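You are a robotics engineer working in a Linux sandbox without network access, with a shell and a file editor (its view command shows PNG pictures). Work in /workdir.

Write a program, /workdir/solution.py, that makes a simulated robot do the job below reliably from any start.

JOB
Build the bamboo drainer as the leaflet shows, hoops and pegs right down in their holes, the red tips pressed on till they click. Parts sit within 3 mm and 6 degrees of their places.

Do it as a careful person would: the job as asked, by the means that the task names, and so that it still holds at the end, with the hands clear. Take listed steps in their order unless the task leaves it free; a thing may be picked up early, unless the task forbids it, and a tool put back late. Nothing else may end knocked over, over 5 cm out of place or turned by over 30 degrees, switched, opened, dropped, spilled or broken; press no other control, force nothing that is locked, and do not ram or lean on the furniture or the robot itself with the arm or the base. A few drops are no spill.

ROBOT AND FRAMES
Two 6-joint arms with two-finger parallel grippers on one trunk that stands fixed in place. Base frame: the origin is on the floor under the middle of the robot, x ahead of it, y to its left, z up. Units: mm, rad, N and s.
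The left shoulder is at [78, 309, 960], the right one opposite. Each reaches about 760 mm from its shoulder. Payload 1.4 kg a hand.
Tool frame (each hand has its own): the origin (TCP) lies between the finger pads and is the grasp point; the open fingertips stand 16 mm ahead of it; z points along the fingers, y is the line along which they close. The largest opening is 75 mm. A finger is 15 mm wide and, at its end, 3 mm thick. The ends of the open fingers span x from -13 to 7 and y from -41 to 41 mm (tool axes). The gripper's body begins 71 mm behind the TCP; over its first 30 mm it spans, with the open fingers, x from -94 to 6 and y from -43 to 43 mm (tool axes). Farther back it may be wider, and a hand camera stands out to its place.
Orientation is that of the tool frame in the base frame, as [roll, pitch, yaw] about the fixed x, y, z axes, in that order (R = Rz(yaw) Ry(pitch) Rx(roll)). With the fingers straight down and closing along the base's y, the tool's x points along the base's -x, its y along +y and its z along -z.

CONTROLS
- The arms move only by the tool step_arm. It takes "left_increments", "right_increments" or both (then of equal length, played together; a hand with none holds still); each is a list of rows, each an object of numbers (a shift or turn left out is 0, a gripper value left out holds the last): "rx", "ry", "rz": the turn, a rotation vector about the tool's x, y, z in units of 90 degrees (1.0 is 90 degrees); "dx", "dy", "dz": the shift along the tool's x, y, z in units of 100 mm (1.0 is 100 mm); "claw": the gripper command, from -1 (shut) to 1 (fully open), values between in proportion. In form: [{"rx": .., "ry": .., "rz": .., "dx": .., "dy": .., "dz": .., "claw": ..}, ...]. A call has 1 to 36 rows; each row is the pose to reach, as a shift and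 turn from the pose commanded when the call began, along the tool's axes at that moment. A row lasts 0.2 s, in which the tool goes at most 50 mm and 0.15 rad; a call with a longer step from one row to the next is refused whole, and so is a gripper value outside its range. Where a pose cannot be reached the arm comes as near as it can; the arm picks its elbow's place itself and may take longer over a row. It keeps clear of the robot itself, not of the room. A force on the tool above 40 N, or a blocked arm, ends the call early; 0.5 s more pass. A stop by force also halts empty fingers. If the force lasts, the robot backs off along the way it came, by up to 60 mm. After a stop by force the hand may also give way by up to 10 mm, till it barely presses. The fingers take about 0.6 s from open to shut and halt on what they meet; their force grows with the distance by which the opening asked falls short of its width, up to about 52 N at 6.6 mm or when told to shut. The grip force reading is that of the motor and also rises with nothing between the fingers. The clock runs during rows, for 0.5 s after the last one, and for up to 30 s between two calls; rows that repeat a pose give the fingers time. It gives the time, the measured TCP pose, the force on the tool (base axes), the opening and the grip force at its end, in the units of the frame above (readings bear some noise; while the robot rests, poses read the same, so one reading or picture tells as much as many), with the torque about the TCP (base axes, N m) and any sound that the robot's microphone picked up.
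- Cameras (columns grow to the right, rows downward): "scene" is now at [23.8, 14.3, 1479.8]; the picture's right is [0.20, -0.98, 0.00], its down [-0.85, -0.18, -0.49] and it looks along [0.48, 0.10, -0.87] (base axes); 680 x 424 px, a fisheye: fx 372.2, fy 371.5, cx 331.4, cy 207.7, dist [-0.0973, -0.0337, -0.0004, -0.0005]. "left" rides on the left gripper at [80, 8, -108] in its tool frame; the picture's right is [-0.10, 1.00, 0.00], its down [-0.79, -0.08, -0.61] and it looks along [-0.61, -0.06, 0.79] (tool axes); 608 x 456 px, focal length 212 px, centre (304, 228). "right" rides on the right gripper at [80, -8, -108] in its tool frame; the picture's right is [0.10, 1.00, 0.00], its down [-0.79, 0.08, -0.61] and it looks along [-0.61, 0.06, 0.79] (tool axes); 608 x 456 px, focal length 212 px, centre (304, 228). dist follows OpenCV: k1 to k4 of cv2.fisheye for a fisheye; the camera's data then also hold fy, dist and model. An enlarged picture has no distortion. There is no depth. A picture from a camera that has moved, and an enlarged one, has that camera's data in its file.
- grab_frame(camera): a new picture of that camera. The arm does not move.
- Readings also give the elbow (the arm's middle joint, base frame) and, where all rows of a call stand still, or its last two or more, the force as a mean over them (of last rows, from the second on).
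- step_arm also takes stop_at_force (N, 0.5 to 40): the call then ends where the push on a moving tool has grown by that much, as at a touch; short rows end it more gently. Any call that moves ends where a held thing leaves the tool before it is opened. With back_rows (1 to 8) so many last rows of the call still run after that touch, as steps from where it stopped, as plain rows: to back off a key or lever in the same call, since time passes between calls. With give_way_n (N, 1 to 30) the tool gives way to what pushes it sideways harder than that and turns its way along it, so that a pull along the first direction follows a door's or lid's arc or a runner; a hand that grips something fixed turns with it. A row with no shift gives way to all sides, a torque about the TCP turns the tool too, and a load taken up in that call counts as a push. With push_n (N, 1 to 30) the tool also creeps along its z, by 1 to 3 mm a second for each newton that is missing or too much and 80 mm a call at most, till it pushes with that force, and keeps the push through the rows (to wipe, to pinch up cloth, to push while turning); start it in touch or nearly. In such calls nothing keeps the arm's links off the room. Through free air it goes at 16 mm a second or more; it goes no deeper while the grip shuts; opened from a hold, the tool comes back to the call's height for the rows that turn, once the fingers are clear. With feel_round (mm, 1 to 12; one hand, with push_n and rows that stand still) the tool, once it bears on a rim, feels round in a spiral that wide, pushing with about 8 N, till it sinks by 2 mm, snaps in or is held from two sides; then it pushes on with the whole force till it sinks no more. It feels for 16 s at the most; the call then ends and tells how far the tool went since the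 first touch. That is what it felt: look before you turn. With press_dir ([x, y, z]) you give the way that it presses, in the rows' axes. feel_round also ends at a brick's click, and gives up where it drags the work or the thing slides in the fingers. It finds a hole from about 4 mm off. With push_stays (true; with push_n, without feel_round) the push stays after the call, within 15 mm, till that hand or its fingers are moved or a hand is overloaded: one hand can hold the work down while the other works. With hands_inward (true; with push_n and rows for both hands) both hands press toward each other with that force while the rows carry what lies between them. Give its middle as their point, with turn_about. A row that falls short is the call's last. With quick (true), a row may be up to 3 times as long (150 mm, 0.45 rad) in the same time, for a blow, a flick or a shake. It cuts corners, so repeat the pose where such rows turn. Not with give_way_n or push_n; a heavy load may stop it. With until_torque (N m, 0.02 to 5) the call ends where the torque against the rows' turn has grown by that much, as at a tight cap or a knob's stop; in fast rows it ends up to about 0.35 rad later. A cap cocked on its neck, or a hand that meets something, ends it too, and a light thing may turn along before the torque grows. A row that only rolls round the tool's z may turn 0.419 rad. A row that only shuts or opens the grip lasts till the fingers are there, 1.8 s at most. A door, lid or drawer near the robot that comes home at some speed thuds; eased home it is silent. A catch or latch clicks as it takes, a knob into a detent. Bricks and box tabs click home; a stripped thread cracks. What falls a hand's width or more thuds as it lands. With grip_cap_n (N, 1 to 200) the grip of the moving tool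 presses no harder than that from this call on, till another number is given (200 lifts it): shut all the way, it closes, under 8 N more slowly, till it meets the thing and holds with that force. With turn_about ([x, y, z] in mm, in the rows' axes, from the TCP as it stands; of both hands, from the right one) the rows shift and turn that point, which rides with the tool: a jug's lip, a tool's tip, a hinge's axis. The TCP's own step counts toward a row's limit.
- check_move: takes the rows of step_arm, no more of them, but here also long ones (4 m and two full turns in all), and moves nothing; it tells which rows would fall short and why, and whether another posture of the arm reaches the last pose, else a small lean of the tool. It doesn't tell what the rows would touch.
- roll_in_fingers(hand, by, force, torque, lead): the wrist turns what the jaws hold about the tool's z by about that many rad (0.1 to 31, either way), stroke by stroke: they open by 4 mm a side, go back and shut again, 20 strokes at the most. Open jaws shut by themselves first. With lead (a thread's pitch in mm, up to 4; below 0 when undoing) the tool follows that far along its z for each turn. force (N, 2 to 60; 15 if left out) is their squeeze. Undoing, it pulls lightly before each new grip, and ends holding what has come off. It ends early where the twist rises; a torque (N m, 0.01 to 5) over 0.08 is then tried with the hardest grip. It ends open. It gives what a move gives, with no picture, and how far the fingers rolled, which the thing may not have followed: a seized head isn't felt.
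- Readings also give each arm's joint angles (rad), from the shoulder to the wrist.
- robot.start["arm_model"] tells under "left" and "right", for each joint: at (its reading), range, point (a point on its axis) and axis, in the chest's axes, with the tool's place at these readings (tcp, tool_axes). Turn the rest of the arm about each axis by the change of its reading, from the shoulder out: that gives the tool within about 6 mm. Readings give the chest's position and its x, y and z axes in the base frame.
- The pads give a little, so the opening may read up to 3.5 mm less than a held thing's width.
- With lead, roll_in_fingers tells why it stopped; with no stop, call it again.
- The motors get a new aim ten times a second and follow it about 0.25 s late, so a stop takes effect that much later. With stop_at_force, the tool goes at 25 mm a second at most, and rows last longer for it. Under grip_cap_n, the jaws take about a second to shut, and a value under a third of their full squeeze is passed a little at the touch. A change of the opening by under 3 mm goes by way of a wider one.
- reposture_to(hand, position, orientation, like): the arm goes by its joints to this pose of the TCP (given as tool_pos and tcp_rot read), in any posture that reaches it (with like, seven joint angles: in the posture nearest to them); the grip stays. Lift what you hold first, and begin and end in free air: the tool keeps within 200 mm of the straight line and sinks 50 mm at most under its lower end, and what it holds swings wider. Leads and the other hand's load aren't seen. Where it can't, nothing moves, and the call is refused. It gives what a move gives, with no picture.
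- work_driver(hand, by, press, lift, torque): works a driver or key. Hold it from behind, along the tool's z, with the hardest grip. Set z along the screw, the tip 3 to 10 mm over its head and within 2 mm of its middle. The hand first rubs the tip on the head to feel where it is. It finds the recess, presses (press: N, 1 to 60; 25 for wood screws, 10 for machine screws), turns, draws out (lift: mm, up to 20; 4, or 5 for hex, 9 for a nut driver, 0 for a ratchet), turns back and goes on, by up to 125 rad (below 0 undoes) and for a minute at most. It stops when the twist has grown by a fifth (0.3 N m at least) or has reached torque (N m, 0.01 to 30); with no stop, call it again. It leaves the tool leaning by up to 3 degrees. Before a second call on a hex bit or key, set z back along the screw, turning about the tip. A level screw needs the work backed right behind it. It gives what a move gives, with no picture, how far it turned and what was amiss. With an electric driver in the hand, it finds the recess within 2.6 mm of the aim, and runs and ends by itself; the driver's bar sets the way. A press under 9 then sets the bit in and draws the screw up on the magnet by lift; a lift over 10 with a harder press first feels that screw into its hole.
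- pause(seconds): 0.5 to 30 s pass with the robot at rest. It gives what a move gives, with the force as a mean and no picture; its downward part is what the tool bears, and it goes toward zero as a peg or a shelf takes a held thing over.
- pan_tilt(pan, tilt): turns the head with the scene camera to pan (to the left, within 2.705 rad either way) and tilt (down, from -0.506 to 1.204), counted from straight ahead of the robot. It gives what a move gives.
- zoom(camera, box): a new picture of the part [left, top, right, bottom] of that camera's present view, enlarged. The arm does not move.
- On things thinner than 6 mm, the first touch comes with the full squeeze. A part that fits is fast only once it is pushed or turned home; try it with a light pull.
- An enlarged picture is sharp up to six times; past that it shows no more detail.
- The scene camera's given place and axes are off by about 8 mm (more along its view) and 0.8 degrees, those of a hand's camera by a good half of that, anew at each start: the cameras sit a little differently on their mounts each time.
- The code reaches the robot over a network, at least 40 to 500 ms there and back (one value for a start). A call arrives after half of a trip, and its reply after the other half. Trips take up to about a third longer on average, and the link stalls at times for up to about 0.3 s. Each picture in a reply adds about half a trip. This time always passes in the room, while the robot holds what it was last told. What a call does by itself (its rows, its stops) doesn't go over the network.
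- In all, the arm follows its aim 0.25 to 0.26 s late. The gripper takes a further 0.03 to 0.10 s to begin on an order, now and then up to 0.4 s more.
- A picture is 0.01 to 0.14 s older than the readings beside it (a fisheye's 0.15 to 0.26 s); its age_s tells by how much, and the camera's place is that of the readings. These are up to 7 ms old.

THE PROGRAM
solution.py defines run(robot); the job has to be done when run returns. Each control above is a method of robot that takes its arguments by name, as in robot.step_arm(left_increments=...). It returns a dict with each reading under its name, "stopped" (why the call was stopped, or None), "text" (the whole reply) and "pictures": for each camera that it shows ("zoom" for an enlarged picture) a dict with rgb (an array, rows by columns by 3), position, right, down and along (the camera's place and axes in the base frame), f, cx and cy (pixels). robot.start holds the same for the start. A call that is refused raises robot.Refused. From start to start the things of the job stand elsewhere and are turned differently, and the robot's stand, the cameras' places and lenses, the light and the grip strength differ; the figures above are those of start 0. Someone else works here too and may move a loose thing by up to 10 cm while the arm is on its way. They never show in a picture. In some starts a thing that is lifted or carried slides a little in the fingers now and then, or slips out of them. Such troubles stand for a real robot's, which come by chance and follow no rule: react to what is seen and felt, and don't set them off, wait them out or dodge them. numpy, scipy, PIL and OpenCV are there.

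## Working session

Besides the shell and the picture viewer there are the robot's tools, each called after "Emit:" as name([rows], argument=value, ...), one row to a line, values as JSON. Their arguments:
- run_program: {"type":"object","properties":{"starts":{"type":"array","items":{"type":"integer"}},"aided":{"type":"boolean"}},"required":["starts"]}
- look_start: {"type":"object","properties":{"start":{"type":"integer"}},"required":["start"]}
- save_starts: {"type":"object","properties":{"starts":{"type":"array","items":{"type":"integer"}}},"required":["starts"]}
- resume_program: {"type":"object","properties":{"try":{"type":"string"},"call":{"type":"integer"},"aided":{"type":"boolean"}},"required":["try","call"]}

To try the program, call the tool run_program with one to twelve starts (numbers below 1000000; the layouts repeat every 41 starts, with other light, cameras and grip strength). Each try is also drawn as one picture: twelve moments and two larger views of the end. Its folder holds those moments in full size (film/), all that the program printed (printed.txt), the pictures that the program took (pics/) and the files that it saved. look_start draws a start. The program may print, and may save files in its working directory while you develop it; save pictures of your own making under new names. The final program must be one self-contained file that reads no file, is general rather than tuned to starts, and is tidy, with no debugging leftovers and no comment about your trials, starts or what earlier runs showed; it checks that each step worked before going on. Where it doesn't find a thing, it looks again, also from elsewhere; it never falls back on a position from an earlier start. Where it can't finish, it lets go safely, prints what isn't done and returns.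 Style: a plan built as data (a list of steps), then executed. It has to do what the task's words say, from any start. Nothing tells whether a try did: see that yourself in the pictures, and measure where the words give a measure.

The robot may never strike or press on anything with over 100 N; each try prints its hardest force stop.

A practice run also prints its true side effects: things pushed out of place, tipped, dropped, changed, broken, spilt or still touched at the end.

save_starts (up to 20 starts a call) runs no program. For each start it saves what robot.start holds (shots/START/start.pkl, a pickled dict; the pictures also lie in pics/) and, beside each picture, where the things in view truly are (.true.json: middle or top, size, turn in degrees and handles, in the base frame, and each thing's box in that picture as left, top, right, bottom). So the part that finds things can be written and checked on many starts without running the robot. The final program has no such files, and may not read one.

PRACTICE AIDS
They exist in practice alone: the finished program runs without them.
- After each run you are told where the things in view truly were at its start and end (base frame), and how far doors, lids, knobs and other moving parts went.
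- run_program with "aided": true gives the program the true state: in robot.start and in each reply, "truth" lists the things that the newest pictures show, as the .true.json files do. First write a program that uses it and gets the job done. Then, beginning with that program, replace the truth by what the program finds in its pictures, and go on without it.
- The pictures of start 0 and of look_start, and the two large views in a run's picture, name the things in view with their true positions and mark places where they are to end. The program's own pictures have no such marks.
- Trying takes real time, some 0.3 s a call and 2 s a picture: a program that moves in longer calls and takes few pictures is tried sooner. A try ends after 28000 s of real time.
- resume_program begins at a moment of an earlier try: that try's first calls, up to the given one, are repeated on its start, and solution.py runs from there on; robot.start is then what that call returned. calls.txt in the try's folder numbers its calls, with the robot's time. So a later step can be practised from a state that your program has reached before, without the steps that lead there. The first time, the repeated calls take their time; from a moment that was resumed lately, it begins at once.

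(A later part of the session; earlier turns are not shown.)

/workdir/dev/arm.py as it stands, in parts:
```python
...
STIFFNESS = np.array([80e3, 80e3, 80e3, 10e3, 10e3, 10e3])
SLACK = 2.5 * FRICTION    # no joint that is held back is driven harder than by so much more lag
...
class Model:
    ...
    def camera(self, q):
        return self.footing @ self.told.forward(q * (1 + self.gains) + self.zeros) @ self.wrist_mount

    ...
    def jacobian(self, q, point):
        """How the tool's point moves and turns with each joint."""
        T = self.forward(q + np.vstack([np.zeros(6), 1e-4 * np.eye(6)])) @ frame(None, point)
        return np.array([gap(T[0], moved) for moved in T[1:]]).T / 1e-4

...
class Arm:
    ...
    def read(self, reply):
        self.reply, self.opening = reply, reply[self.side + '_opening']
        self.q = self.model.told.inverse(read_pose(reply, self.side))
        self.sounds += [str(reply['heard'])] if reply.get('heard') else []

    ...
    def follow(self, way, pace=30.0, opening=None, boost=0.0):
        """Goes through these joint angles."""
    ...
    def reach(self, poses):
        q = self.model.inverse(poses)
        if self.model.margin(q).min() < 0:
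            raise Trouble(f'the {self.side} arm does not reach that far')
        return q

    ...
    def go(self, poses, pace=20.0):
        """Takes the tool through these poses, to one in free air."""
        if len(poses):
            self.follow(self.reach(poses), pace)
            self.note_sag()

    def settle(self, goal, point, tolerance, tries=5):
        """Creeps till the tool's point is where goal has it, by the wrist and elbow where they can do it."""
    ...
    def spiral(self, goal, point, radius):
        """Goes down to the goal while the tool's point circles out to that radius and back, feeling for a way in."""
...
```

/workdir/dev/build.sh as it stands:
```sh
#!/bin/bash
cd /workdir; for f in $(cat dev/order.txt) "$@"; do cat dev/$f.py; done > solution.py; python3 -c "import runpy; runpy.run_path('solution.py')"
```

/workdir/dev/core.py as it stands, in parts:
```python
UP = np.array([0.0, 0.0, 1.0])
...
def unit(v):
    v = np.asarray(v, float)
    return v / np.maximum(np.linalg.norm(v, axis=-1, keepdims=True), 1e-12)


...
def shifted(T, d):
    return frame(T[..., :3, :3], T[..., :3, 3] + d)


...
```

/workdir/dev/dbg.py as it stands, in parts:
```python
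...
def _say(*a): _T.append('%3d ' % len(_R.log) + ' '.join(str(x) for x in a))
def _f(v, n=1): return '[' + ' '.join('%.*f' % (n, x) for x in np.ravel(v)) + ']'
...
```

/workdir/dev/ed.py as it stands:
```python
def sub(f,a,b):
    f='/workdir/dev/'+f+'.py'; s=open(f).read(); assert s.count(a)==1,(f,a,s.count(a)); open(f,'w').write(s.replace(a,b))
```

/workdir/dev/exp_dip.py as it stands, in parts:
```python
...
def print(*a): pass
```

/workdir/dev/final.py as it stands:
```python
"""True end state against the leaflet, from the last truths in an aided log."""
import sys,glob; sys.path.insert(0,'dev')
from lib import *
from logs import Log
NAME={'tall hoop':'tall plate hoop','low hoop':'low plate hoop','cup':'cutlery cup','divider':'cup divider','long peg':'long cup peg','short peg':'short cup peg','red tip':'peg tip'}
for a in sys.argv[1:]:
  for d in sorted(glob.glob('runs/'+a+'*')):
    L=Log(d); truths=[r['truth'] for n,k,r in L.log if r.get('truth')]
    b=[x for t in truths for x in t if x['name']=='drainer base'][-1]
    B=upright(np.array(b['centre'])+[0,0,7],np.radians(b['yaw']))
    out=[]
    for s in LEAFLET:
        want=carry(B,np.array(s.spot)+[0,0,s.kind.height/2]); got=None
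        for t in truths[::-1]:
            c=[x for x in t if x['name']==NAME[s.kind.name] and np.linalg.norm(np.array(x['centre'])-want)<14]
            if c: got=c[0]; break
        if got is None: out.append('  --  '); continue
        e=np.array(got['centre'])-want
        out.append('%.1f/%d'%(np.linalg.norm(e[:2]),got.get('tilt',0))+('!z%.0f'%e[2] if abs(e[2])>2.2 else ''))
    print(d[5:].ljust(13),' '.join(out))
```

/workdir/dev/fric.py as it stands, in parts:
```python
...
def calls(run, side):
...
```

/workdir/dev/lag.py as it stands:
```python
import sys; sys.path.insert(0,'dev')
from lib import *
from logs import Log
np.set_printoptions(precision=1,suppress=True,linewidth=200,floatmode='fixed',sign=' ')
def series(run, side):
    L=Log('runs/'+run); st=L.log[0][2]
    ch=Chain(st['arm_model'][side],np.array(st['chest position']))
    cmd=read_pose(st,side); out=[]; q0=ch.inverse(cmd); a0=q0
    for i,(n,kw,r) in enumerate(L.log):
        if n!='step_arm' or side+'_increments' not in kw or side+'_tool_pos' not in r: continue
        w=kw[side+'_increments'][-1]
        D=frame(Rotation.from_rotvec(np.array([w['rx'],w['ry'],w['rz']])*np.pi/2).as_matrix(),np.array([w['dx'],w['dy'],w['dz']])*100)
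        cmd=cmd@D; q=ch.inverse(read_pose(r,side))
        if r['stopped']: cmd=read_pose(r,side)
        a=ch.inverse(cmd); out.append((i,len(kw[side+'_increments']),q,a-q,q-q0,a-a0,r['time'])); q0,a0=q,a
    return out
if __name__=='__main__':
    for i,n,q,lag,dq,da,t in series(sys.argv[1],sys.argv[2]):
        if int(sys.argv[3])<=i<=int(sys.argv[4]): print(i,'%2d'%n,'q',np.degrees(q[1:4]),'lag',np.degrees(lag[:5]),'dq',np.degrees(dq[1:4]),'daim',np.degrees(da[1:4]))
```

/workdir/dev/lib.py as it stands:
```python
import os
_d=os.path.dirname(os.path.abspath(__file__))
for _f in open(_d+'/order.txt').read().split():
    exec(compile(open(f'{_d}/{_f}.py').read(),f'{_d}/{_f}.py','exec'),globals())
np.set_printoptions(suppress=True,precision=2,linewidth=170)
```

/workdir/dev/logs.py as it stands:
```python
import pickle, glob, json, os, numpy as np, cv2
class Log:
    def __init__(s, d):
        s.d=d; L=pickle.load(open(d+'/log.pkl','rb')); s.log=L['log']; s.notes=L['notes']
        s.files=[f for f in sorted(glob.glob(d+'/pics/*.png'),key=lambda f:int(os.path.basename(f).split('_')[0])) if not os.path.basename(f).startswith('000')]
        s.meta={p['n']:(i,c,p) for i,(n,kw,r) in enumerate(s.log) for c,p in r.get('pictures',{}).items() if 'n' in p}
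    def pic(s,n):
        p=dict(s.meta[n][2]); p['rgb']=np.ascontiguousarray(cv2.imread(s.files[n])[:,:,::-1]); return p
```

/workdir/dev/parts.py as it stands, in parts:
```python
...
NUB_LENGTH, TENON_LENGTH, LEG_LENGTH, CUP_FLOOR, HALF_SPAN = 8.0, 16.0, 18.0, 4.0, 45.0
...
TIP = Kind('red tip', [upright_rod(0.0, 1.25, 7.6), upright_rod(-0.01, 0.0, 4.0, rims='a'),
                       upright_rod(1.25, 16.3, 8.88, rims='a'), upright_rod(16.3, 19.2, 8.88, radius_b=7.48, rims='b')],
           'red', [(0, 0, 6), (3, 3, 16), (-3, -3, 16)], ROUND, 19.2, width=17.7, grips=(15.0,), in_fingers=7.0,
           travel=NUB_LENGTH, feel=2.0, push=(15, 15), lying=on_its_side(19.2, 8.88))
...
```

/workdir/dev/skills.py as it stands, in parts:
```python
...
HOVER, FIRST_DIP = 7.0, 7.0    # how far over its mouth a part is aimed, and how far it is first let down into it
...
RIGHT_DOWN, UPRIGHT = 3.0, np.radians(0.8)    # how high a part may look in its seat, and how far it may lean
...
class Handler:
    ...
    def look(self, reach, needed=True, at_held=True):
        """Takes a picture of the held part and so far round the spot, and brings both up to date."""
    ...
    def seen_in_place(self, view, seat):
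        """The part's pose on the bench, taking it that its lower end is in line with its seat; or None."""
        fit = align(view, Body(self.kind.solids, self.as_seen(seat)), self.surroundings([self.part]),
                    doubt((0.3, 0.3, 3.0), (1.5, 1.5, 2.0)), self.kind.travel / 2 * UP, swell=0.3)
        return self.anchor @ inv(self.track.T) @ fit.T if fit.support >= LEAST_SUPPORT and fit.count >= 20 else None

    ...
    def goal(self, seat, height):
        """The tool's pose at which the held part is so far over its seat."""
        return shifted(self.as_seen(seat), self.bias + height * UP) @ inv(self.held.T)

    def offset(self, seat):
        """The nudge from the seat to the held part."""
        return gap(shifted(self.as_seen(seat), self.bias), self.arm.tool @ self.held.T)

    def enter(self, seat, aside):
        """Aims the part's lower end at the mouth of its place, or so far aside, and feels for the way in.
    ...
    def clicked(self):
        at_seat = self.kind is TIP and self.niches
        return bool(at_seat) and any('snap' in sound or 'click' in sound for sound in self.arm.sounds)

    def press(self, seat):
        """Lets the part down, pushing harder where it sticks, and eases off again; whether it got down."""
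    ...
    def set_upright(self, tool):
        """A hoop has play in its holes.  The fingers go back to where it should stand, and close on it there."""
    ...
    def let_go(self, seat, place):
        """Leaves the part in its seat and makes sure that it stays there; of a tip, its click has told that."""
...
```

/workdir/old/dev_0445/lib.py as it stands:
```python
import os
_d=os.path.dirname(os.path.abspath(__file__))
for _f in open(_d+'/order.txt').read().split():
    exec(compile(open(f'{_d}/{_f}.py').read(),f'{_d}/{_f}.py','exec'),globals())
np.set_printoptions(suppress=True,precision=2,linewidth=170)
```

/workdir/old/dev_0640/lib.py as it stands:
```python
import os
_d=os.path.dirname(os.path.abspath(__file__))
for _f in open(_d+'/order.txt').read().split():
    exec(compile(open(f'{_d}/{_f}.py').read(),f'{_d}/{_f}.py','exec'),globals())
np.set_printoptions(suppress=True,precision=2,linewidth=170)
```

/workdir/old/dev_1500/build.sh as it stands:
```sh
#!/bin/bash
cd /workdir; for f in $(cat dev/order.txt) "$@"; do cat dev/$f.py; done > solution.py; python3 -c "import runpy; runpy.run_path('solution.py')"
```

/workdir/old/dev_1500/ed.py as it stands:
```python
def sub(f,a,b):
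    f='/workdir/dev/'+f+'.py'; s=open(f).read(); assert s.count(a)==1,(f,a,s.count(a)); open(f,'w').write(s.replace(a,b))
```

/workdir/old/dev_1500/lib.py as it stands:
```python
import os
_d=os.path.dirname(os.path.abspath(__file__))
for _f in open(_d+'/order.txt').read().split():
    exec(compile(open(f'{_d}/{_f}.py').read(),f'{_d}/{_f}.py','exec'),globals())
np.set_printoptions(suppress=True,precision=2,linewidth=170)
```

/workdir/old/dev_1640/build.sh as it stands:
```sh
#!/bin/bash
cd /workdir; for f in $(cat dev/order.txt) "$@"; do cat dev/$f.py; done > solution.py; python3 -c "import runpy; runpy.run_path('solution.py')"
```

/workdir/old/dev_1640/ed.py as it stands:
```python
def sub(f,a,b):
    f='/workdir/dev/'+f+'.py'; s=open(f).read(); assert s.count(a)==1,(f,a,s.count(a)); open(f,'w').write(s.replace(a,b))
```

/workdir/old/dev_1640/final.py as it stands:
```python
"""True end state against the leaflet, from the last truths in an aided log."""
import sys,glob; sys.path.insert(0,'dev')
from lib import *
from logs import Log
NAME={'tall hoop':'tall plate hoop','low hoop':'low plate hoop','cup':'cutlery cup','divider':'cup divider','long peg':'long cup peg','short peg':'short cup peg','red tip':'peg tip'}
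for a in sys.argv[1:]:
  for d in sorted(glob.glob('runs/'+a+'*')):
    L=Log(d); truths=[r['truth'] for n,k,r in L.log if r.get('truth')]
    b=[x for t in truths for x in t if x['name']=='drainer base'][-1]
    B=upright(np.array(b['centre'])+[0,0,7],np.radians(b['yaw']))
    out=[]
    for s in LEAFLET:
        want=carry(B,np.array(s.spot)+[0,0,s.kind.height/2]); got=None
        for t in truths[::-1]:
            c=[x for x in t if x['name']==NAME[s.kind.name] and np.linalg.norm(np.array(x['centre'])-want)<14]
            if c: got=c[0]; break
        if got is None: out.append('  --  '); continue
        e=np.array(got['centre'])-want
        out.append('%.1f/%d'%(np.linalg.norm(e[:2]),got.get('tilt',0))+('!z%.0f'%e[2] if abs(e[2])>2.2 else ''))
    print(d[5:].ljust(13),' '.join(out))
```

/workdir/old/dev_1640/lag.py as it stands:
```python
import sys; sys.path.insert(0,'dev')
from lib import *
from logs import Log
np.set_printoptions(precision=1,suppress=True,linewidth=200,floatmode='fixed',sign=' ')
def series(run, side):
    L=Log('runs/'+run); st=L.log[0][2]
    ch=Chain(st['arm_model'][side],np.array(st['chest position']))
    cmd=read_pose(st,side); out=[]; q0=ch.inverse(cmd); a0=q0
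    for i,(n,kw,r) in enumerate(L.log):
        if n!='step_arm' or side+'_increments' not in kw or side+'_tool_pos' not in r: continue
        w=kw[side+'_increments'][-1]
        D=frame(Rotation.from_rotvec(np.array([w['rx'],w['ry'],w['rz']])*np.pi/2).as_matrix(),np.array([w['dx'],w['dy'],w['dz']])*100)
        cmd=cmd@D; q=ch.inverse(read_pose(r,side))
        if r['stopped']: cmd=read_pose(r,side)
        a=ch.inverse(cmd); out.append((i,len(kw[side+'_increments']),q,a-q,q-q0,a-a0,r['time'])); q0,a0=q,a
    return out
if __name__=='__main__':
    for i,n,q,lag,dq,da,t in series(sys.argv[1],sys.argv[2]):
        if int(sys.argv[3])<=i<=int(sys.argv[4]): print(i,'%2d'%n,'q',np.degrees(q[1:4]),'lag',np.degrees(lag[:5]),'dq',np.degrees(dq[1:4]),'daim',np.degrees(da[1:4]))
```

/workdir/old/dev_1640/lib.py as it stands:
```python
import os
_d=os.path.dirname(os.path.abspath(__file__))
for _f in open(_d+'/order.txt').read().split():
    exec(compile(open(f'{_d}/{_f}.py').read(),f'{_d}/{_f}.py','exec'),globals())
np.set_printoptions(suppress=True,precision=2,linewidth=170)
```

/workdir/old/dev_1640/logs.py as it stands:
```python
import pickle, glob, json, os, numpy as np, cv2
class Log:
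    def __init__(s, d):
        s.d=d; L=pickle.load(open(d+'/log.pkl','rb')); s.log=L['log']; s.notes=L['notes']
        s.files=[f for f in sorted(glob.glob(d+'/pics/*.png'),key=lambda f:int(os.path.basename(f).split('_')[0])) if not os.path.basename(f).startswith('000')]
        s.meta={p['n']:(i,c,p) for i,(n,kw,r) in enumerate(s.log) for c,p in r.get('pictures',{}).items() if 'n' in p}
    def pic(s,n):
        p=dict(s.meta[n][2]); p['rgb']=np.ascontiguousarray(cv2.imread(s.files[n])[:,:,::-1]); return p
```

```bash
cd /workdir && python3 dev/lag.py 034_start63 left 264 304 | cut -c1-120 | sed -n '1,14p;24,40p'
```

```text
264  1 q [ 55.6 -42.0 -31.3] lag [-0.1 -0.2  0.2 -1.0 -0.1] dq [ 0.3 -0.2  0.2] daim [ 0.2  0.2 -0.3]
265  1 q [ 55.5 -41.8 -31.5] lag [-0.1  0.0  0.0 -1.0 -0.1] dq [-0.1  0.2 -0.2] daim [ 0.1  0.1 -0.2]
266  2 q [ 55.6 -41.4 -32.1] lag [-0.1  1.0 -0.0  0.1  0.5] dq [ 0.1  0.4 -0.6] daim [ 1.2  0.4  0.5]
267  1 q [ 55.6 -41.4 -32.1] lag [-0.0  1.1  0.3 -0.2  0.4] dq [ 0.0  0.0 -0.0] daim [ 0.1  0.3 -0.4]
268  3 q [ 55.7 -42.9 -30.9] lag [-0.0  0.0 -0.6  0.1 -0.4] dq [ 0.1 -1.6  1.2] daim [-1.0 -2.4  1.6]
269  3 q [ 56.1 -43.5 -30.1] lag [-0.1  1.5 -2.6  1.6 -0.4] dq [ 0.4 -0.6  0.8] daim [ 1.9 -2.6  2.3]
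270  2 q [ 56.8 -45.9 -28.5] lag [-0.0  0.9 -1.1  0.6  0.0] dq [ 0.7 -2.4  1.6] daim [ 0.0 -0.8  0.7]
271  2 q [ 57.1 -47.3 -27.7] lag [-0.1  0.5 -0.4  0.2  0.2] dq [ 0.3 -1.5  0.8] daim [-0.0 -0.8  0.4]
272  2 q [ 57.1 -47.1 -27.8] lag [-0.1  0.6 -0.8  0.4  0.2] dq [-0.1  0.2 -0.1] daim [-0.0 -0.3  0.0]
273  2 q [ 57.1 -47.2 -27.8] lag [-0.1  0.5 -0.6  0.2  0.3] dq [ 0.0 -0.1  0.1] daim [-0.0  0.2 -0.1]
274  2 q [ 57.2 -47.5 -27.5] lag [-0.0  0.4 -0.4 -0.1 -0.3] dq [ 0.1 -0.3  0.3] daim [-0.0 -0.1 -0.0]
276  2 q [ 57.2 -47.6 -27.7] lag [-0.1  0.5 -0.5  0.3  0.3] dq [-0.1 -0.1 -0.2] daim [-0.0 -0.3  0.2]
277  2 q [ 57.2 -47.7 -27.7] lag [-0.1  0.4 -0.3  0.2 -0.3] dq [ 0.0 -0.1  0.0] daim [-0.0  0.2 -0.1]
278  2 q [ 57.4 -48.2 -27.3] lag [-0.0  0.2  0.2 -0.3  0.0] dq [ 0.3 -0.5  0.4] daim [-0.0 -0.1 -0.0]
290  2 q [ 57.5 -48.6 -26.9] lag [-0.0  0.1 -0.0 -0.2 -0.6] dq [ 0.1 -0.1  0.0] daim [-0.0  0.1 -0.1]
291  2 q [ 57.4 -48.4 -26.9] lag [-0.1  0.2 -0.4 -0.1  0.0] dq [-0.1  0.2 -0.1] daim [-0.0 -0.1  0.1]
292  2 q [ 57.4 -48.4 -27.0] lag [-0.1  0.2 -0.2 -0.2  0.0] dq [-0.0  0.0 -0.0] daim [-0.0  0.2 -0.1]
294  3 q [ 57.8 -49.1 -26.7] lag [-0.1 -0.2  1.2 -1.0  0.0] dq [ 0.4 -0.7  0.2] daim [-0.0  0.6 -0.6]
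295  3 q [ 57.8 -48.5 -27.2] lag [-0.1 -0.2 -0.1 -0.2  0.0] dq [-0.1  0.6 -0.5] daim [ 0.0 -0.7  0.4]
296  3 q [ 57.9 -48.6 -26.8] lag [-0.1 -0.3  0.2 -0.7 -0.6] dq [ 0.2 -0.1  0.4] daim [-0.0  0.2 -0.1]
297  2 q [ 57.9 -48.6 -26.8] lag [-0.0 -0.2 -0.0 -0.5 -0.7] dq [ 0.0 -0.0  0.0] daim [ 0.1 -0.3  0.2]
298 36 q [ 55.7 -44.9 -29.7] lag [-0.0 -0.6  0.2 -0.8 -0.6] dq [-2.3  3.7 -2.9] daim [-2.6  3.9 -3.1]
299 36 q [ 55.7 -44.3 -29.8] lag [-0.0 -0.7 -0.0 -0.1  0.2] dq [ 0.0  0.7 -0.1] daim [-0.1  0.4  0.5]
300  2 q [ 55.7 -44.3 -29.8] lag [-0.0 -0.7 -0.0 -0.1  0.2] dq [ 0.0 -0.0  0.0] daim [-0.0  0.0  0.0]
301  2 q [ 55.8 -43.9 -30.1] lag [-0.2  0.2 -0.2 -0.2  0.5] dq [ 0.1  0.4 -0.3] daim [ 1.0  0.2 -0.4]
302  1 q [ 55.7 -43.8 -30.1] lag [-0.1  0.6 -0.7  0.1  0.2] dq [-0.1  0.1 -0.1] daim [ 0.4 -0.4  0.2]
303  2 q [ 56.7 -44.2 -29.4] lag [-0.0  1.1 -0.4  0.5  0.3] dq [ 1.0 -0.4  0.7] daim [ 1.5 -0.2  1.0]
304  1 q [ 56.9 -44.5 -29.3] lag [-0.1  0.9  1.1 -1.1  0.1] dq [ 0.2 -0.2  0.1] daim [-0.0  1.3 -1.5]
```

```bash
cd /workdir && cat > dev/sags.py <<'EOF'
import sys,glob; sys.path.insert(0,'dev')
args=sys.argv[1:]; sys.argv=sys.argv[:1]
src=open('dev/fric.py').read().split('rows=[]')[0]; exec(src)
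np.set_printoptions(precision=2,suppress=True,linewidth=200)
TRUE=np.array([0.28,0.9,0.55,0.6,0.45,0.35])
big=[];small=[];per=[]
for run in sorted(sum([glob.glob('runs/'+a+'*') for a in args],[])):
    for side in('left','right'):
        mine=[]
        for c in calls(run,side):
            if c is None: continue
            s=np.degrees(c['lag'])-c['dir']*TRUE; s[(c['dir']==0)|(np.abs(c['dq'])<np.radians(1.0))]=np.nan
            if c['move']>100: big.append(s); mine.append(s)
            elif c['move']>12 and 3<=c['n']<30: small.append(s)
        per.append(np.nanmedian(mine,0))
for n,v in(('big',big),('small',small),('per arm',per)):
    print(n,len(v)); print(np.nanpercentile(v,[0.5,5,50,95,99.5],axis=0))
EOF
python3 dev/sags.py 031 033 2>/dev/null
```

```text
big 1875
[[-2.63 -2.64 -1.64 -4.1  -3.28 -0.88]
 [-0.26 -0.72 -0.83 -1.15 -0.49 -0.36]
 [ 0.01 -0.03 -0.09 -0.05  0.   -0.  ]
 [ 0.31  0.65  1.17  0.51  0.49  0.41]
 [ 1.    1.03  5.98  0.9   3.11  1.36]]
small 2929
[[-0.5  -1.59 -1.47 -3.95 -3.28 -0.83]
 [-0.27 -0.68 -0.84 -1.44 -0.81 -0.39]
 [ 0.01 -0.18 -0.1  -0.01 -0.03  0.02]
 [ 0.27  0.42  0.79  0.58  0.51  0.53]
 [ 2.32  2.08  2.48  1.08  1.36  1.59]]
per arm 48
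[[-0.09 -0.45 -0.45 -1.67 -1.19 -0.12]
 [-0.07 -0.25 -0.29 -0.24 -0.09 -0.09]
 [ 0.01 -0.02 -0.13 -0.04 -0.01 -0.  ]
 [ 0.12  0.1   0.17  0.17  0.14  0.13]
 [ 0.26  0.16  0.44  0.23  0.23  0.33]]
```

```bash
cd /workdir && python3 dev/final.py 031 | cut -c1-40; cat > dev/tilts.py <<'EOF'
import sys,glob,re; sys.path.insert(0,'dev')
from lib import *
from logs import Log
for d in sorted(sum([glob.glob('runs/'+a+'*') for a in sys.argv[1:]],[])):
    L=Log(d); tr=[l for l in open(d+'/trace.txt') if 'TAKE' in l or 'UPRIGHT' in l or 'SEEN' in l]
    end=[t for _,_,r in L.log if 'truth' in r for t in [r['truth']]]
    hist={}
    for i,(n,kw,r) in enumerate(L.log):
        for t in r.get('truth') or []:
            if 'hoop' in t['name'] and 'packing' not in t['name'] and t['centre'][2] in (805,787,806,788):
                key=next((k for k in hist if np.linalg.norm(np.array(k)-t['centre'])<12),tuple(t['centre']))
                h=hist.setdefault(key,[])
                if not h or abs(h[-1][1]-t['tilt'])>=2: h.append((i,t['tilt']))
    for k,h in hist.items():
        if h[-1][1]>=2:
            i=h[-1][0]; ctx=[' '.join(l.split()[:4]) for l in tr if int(l.split()[0])<=i+1][-2:]
            print(d[5:],[int(x) for x in k],h,ctx)
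EOF
python3 dev/tilts.py 031 033
```

```text
031_start100  0.5/0 1.9/3 0.9/0 0.6/0 0.
031_start101  1.2/0 0.6/0 0.9/0 0.2/0 1.
031_start82   1.0/0 0.8/0 0.6/0 0.7/0 2.
031_start85   0.8/0 0.8/0 0.5/0 0.1/0 1.
031_start86   0.8/0 0.3/0 0.6/0 0.8/0 2.
031_start87   1.0/0 2.8/3 1.1/0 0.6/0 1.
031_start89   0.2/0 0.6/0 1.0/0 0.2/0 0.
031_start91   0.2/0 0.6/0 0.4/0 0.2/0 1.
031_start94   1.5/0 0.4/0 0.5/0 0.5/0 1.
031_start96   1.1/0 1.4/0 0.6/0 0.8/0 1.
031_start98   0.8/0 1.6/0 1.0/0 0.7/0 0.
031_start99   1.0/0 1.2/0 0.9/0 0.3/0 0.
031_start100 [387, -153, 806] [(137, 2), (164, 0), (165, 2)] ['158 SEEN tall hoop', '158 UPRIGHT']
031_start100 [448, -140, 806] [(247, 2)] ['210 SEEN tall hoop', '217 TAKE low hoop']
031_start87 [323, 70, 805] [(111, 1), (337, 3)] ['300 SEEN low hoop', '307 TAKE cup [433']
033_start21 [430, 0, 788] [(218, 0), (224, 3), (236, 1), (237, 3)] ['227 SEEN low hoop', '227 UPRIGHT']
033_start26 [493, 141, 805] [(110, 0), (134, 2)] ['130 SEEN tall hoop', '130 UPRIGHT']
033_start27 [454, -111, 806] [(192, 2), (211, 0), (212, 3), (232, 1), (233, 3)] ['227 SEEN tall hoop', '227 UPRIGHT']
033_start28 [672, 26, 805] [(139, 2), (142, 0), (145, 3), (164, 1), (165, 3)] ['161 SEEN tall hoop', '161 UPRIGHT']
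033_start28 [642, 30, 806] [(194, 1), (214, 3), (225, 1), (226, 3)] ['217 SEEN tall hoop', '217 UPRIGHT']
```

```bash
cd /workdir/dev && cat > /tmp/e2.py <<'EOF'
from ed import sub
sub('arm', "self.aim, self.heading, self.sag = self.q, np.zeros(6), np.zeros(6)", "self.aim, self.heading, self.sags = self.q, np.zeros(6), [np.zeros(6)]")
sub('arm', '''    def drive(self, aims''', '''    @property
    def sag(self):
        return np.median(self.sags[-3:], 0)

    def drive(self, aims''')
sub('arm', "strain = np.clip(self.strain, self.sag - SLACK, self.sag + SLACK)", "strain = np.clip(self.strain, np.minimum(self.sag, 0) - SLACK, np.maximum(self.sag, 0) + SLACK)")
sub('arm', '''            self.aim = self.aim - self.strain
        self.sag = self.strain
''', '''            self.aim, self.sags = self.aim - self.strain, []
        self.sags.append(self.strain)
''')
sub('arm', '''    def spiral(self, goal, point, radius):
        """Goes down to the goal while the tool's point circles out to that radius and back, feeling for a way in."""
        t = np.linspace(0, 1, 73)[1:, None]
        turn = 12 * np.pi * t
        circles = radius * np.minimum(t / 0.85, (1 - t) / 0.15) * np.c_[np.cos(turn), np.sin(turn), 0 * t]
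        way = self.q + np.minimum(7 * t, 0.7 + 0.3 * t) * (self.reach(goal) - self.q)
        way[:, 2:5] += circles @ np.linalg.pinv(self.model.jacobian(self.q, point)[:3, 2:5], 0.1).T
        self.follow(way, 3.0)
''', '''    def spiral(self, goal, point, radius, dip):
        """Goes down to the goal while the tool's point circles out to that radius and back, feeling for a way in.
        Then it aims lower by dip, the way in which the joints yield, so that the point does not skid."""
        t, J = np.linspace(0, 1, 73)[1:, None], self.model.jacobian(self.q, point)
        turn, yielding = 12 * np.pi * t, J[2] / STIFFNESS
        circles = radius * np.minimum(t / 0.85, (1 - t) / 0.15) * np.c_[np.cos(turn), np.sin(turn), 0 * t]
        end = self.reach(goal) - dip * yielding / (J[2] @ yielding)
        way = self.q + np.minimum(7 * t, 0.7 + 0.3 * t) * (end - self.q)
        way[:, 2:5] += circles @ np.linalg.pinv(J[:3, 2:5], 0.1).T
        self.follow(way, 3.0)
''')
sub('skills', '''HOVER, FIRST_DIP = 7.0, 7.0    # how far over its mouth a part is aimed, and how far it is first let down into it
GIVE = 1.0                     # how much lower than it is a part reads when it rests on something
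LAST_STRETCH = 7.0             # only this near its seat is a part pushed hard
''', '''HOVER, FIRST_DIP = 7.0, 4.0    # how far over its mouth a part is aimed, and how far it is first let down into it
GIVE = 1.0, 2.5                # how much lower than it is a part reads when it rests on something, and when pressed
LAST_STRETCH = 7.0             # only this near its seat, or this deep in its place, is a part pushed hard
''')
sub('skills', '''            correction = self.enter(seat, aside)
            if self.press(seat) and self.is_in(seat):
                return self.let_go(seat, place)
            self.bias = self.bias + correction
''', '''            resting, pressed = self.enter(seat, aside), self.press(seat)
            if self.is_in(seat, pressed):
                return self.let_go(seat, place)
            self.learn_from_edge(seat, resting, pressed)
''')
sub('skills', '''        """Aims the part's lower end at the mouth of its place, or so far aside, and feels for the way in.

        Pictures leave some doubt along the line of sight.  If the part stays on the edge, its height there
        settles that: gives the shift of the aim that follows from it."""
''', '''        """Aims the part's lower end at the mouth of its place, or so far aside, and feels for the way in.
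        Gives how high over its seat it ends."""
''')
sub('skills', '''        sight = unit(seat[:3, 3] + kind.travel * UP - arm.model.camera(arm.q)[:3, 3])
        aside = aside * (unit(sight[:2]) @ [1, 1j])
        seat = shifted(seat, [aside.real, aside.imag, 0.0])
        arm.settle(self.goal(seat, kind.travel + 3.0), foot, tolerance, 4)
        arm.spiral(self.goal(seat, kind.travel - FIRST_DIP), foot, kind.feel)
        height = self.offset(seat)[2] - kind.travel + GIVE
        return sight * sight[2] / (sight[2] ** 2 + 0.15) * height * (-4.5 < height < 15.0)
''', '''        aside = aside * (unit(self.sight(seat)[:2]) @ [1, 1j])
        seat = shifted(seat, [aside.real, aside.imag, 0.0])
        arm.settle(self.goal(seat, kind.travel + 3.0), foot, tolerance, 4)
        arm.spiral(self.goal(seat, kind.travel - FIRST_DIP), foot, kind.feel, 3.0)
        return self.offset(seat)[2]

    def sight(self, seat):
        return unit(seat[:3, 3] + self.kind.travel * UP - self.arm.model.camera(self.arm.q)[:3, 3])

    def learn_from_edge(self, seat, *heights):
        """Pictures leave some doubt along the line of sight.  The height at which a part stays on the edge settles it."""
        (resting, pressed), sight = np.add(heights, GIVE) - self.kind.travel, self.sight(seat)
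        height = min(resting, max(pressed, 0.0))
        if -4.5 < height < 15.0:
            self.bias = self.bias + sight * sight[2] / (sight[2] ** 2 + 0.15) * height
''')
sub('skills', '''        """Lets the part down, pushing harder where it sticks, and eases off again; whether it got down."""''',
 '''        """Lets the part down, pushing harder where it sticks, and eases off again; gives how far it had left to go."""''')
sub('skills', "stretch = NUB_LENGTH + 1.0 if self.kind is TIP else LAST_STRETCH", "stretch = NUB_LENGTH + 1.0 if self.kind is TIP else max(LAST_STRETCH, self.kind.travel - LAST_STRETCH)")
sub('skills', '''        return self.clicked() if self.kind is TIP else left < stretch

    def is_in(self, seat):
        """Whether the part is so deep in its place that it can be let go."""
''', '''        return left

    def is_in(self, seat, left):
        """Whether the part is so deep in its place that it can be let go."""
        if not (self.clicked() if self.kind is TIP else left < LAST_STRETCH):
            return False
''')
sub('skills', '''        found = self.seen_in_place(self.look(reach, needed=False), seat)
        for _ in range(3):
            if found is not None and len(self.kind.feet) > 1 and abs(found[:3, 2] @ seat[:3, 0]) > UPRIGHT:
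                self.set_upright(tool)
                found = self.seen_in_place(self.look(reach, needed=False), seat)
''', '''        found, across = self.seen_in_place(self.look(reach, needed=False), seat), seat[:3, 0]
        for counter in (0.0, 1.2, 1.2, 0.6) if len(self.kind.feet) > 1 else ():
            if found is not None and abs(found[:3, 2] @ across) > UPRIGHT:
                tool = shifted(tool, -counter * np.sign(found[:3, 2] @ across) * across)
                self.set_upright(tool)
                found = self.seen_in_place(self.look(reach, needed=False), seat)
''')
sub('dbg', "after=lambda h, r, *a: _say('  corr', _f(r), 'bias', _f(h.bias)))", "after=lambda h, r, *a: _say('  corr [0.0 0.0 0.0] bias', _f(h.bias)))")
sub('dbg', "over = np.abs(a.strain - a.sag) > SLACK", "over = (a.strain < np.minimum(a.sag, 0) - SLACK) | (a.strain > np.maximum(a.sag, 0) + SLACK)")
EOF
PYTHONPATH=. python3 /tmp/e2.py; cd ..; bash dev/build.sh rec dbg; awk 'length>120{print FILENAME": "FNR}' dev/{head,core,solids,vision,parts,hand,planner,survey,arm,calib,skills,job}.py; grep -n "\.sag\b" dev/{arm,skills,calib,job,survey}.py | cut -c1-100
```

```text
dev/skills.py: 249
dev/arm.py:136:        strain = np.clip(self.strain, np.minimum(self.sag, 0) - SLACK, np.maximum(sel
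dev/skills.py:279:        arm.bear(arm.reach(self.goal(seat, self.offset(seat)[2])), arm.sag + arm.d
```

```bash
cd /workdir/dev && python3 - <<'EOF'
from ed import sub
sub('skills', "Pictures leave some doubt along the line of sight.  The height at which a part stays on the edge settles it.", "Pictures leave doubt along the line of sight.  The height at which a part stays on the edge settles it.")
EOF
cd ..; bash dev/build.sh rec dbg; awk 'length>120{print FILENAME": "FNR}' dev/skills.py
```

```text
(no output)
```

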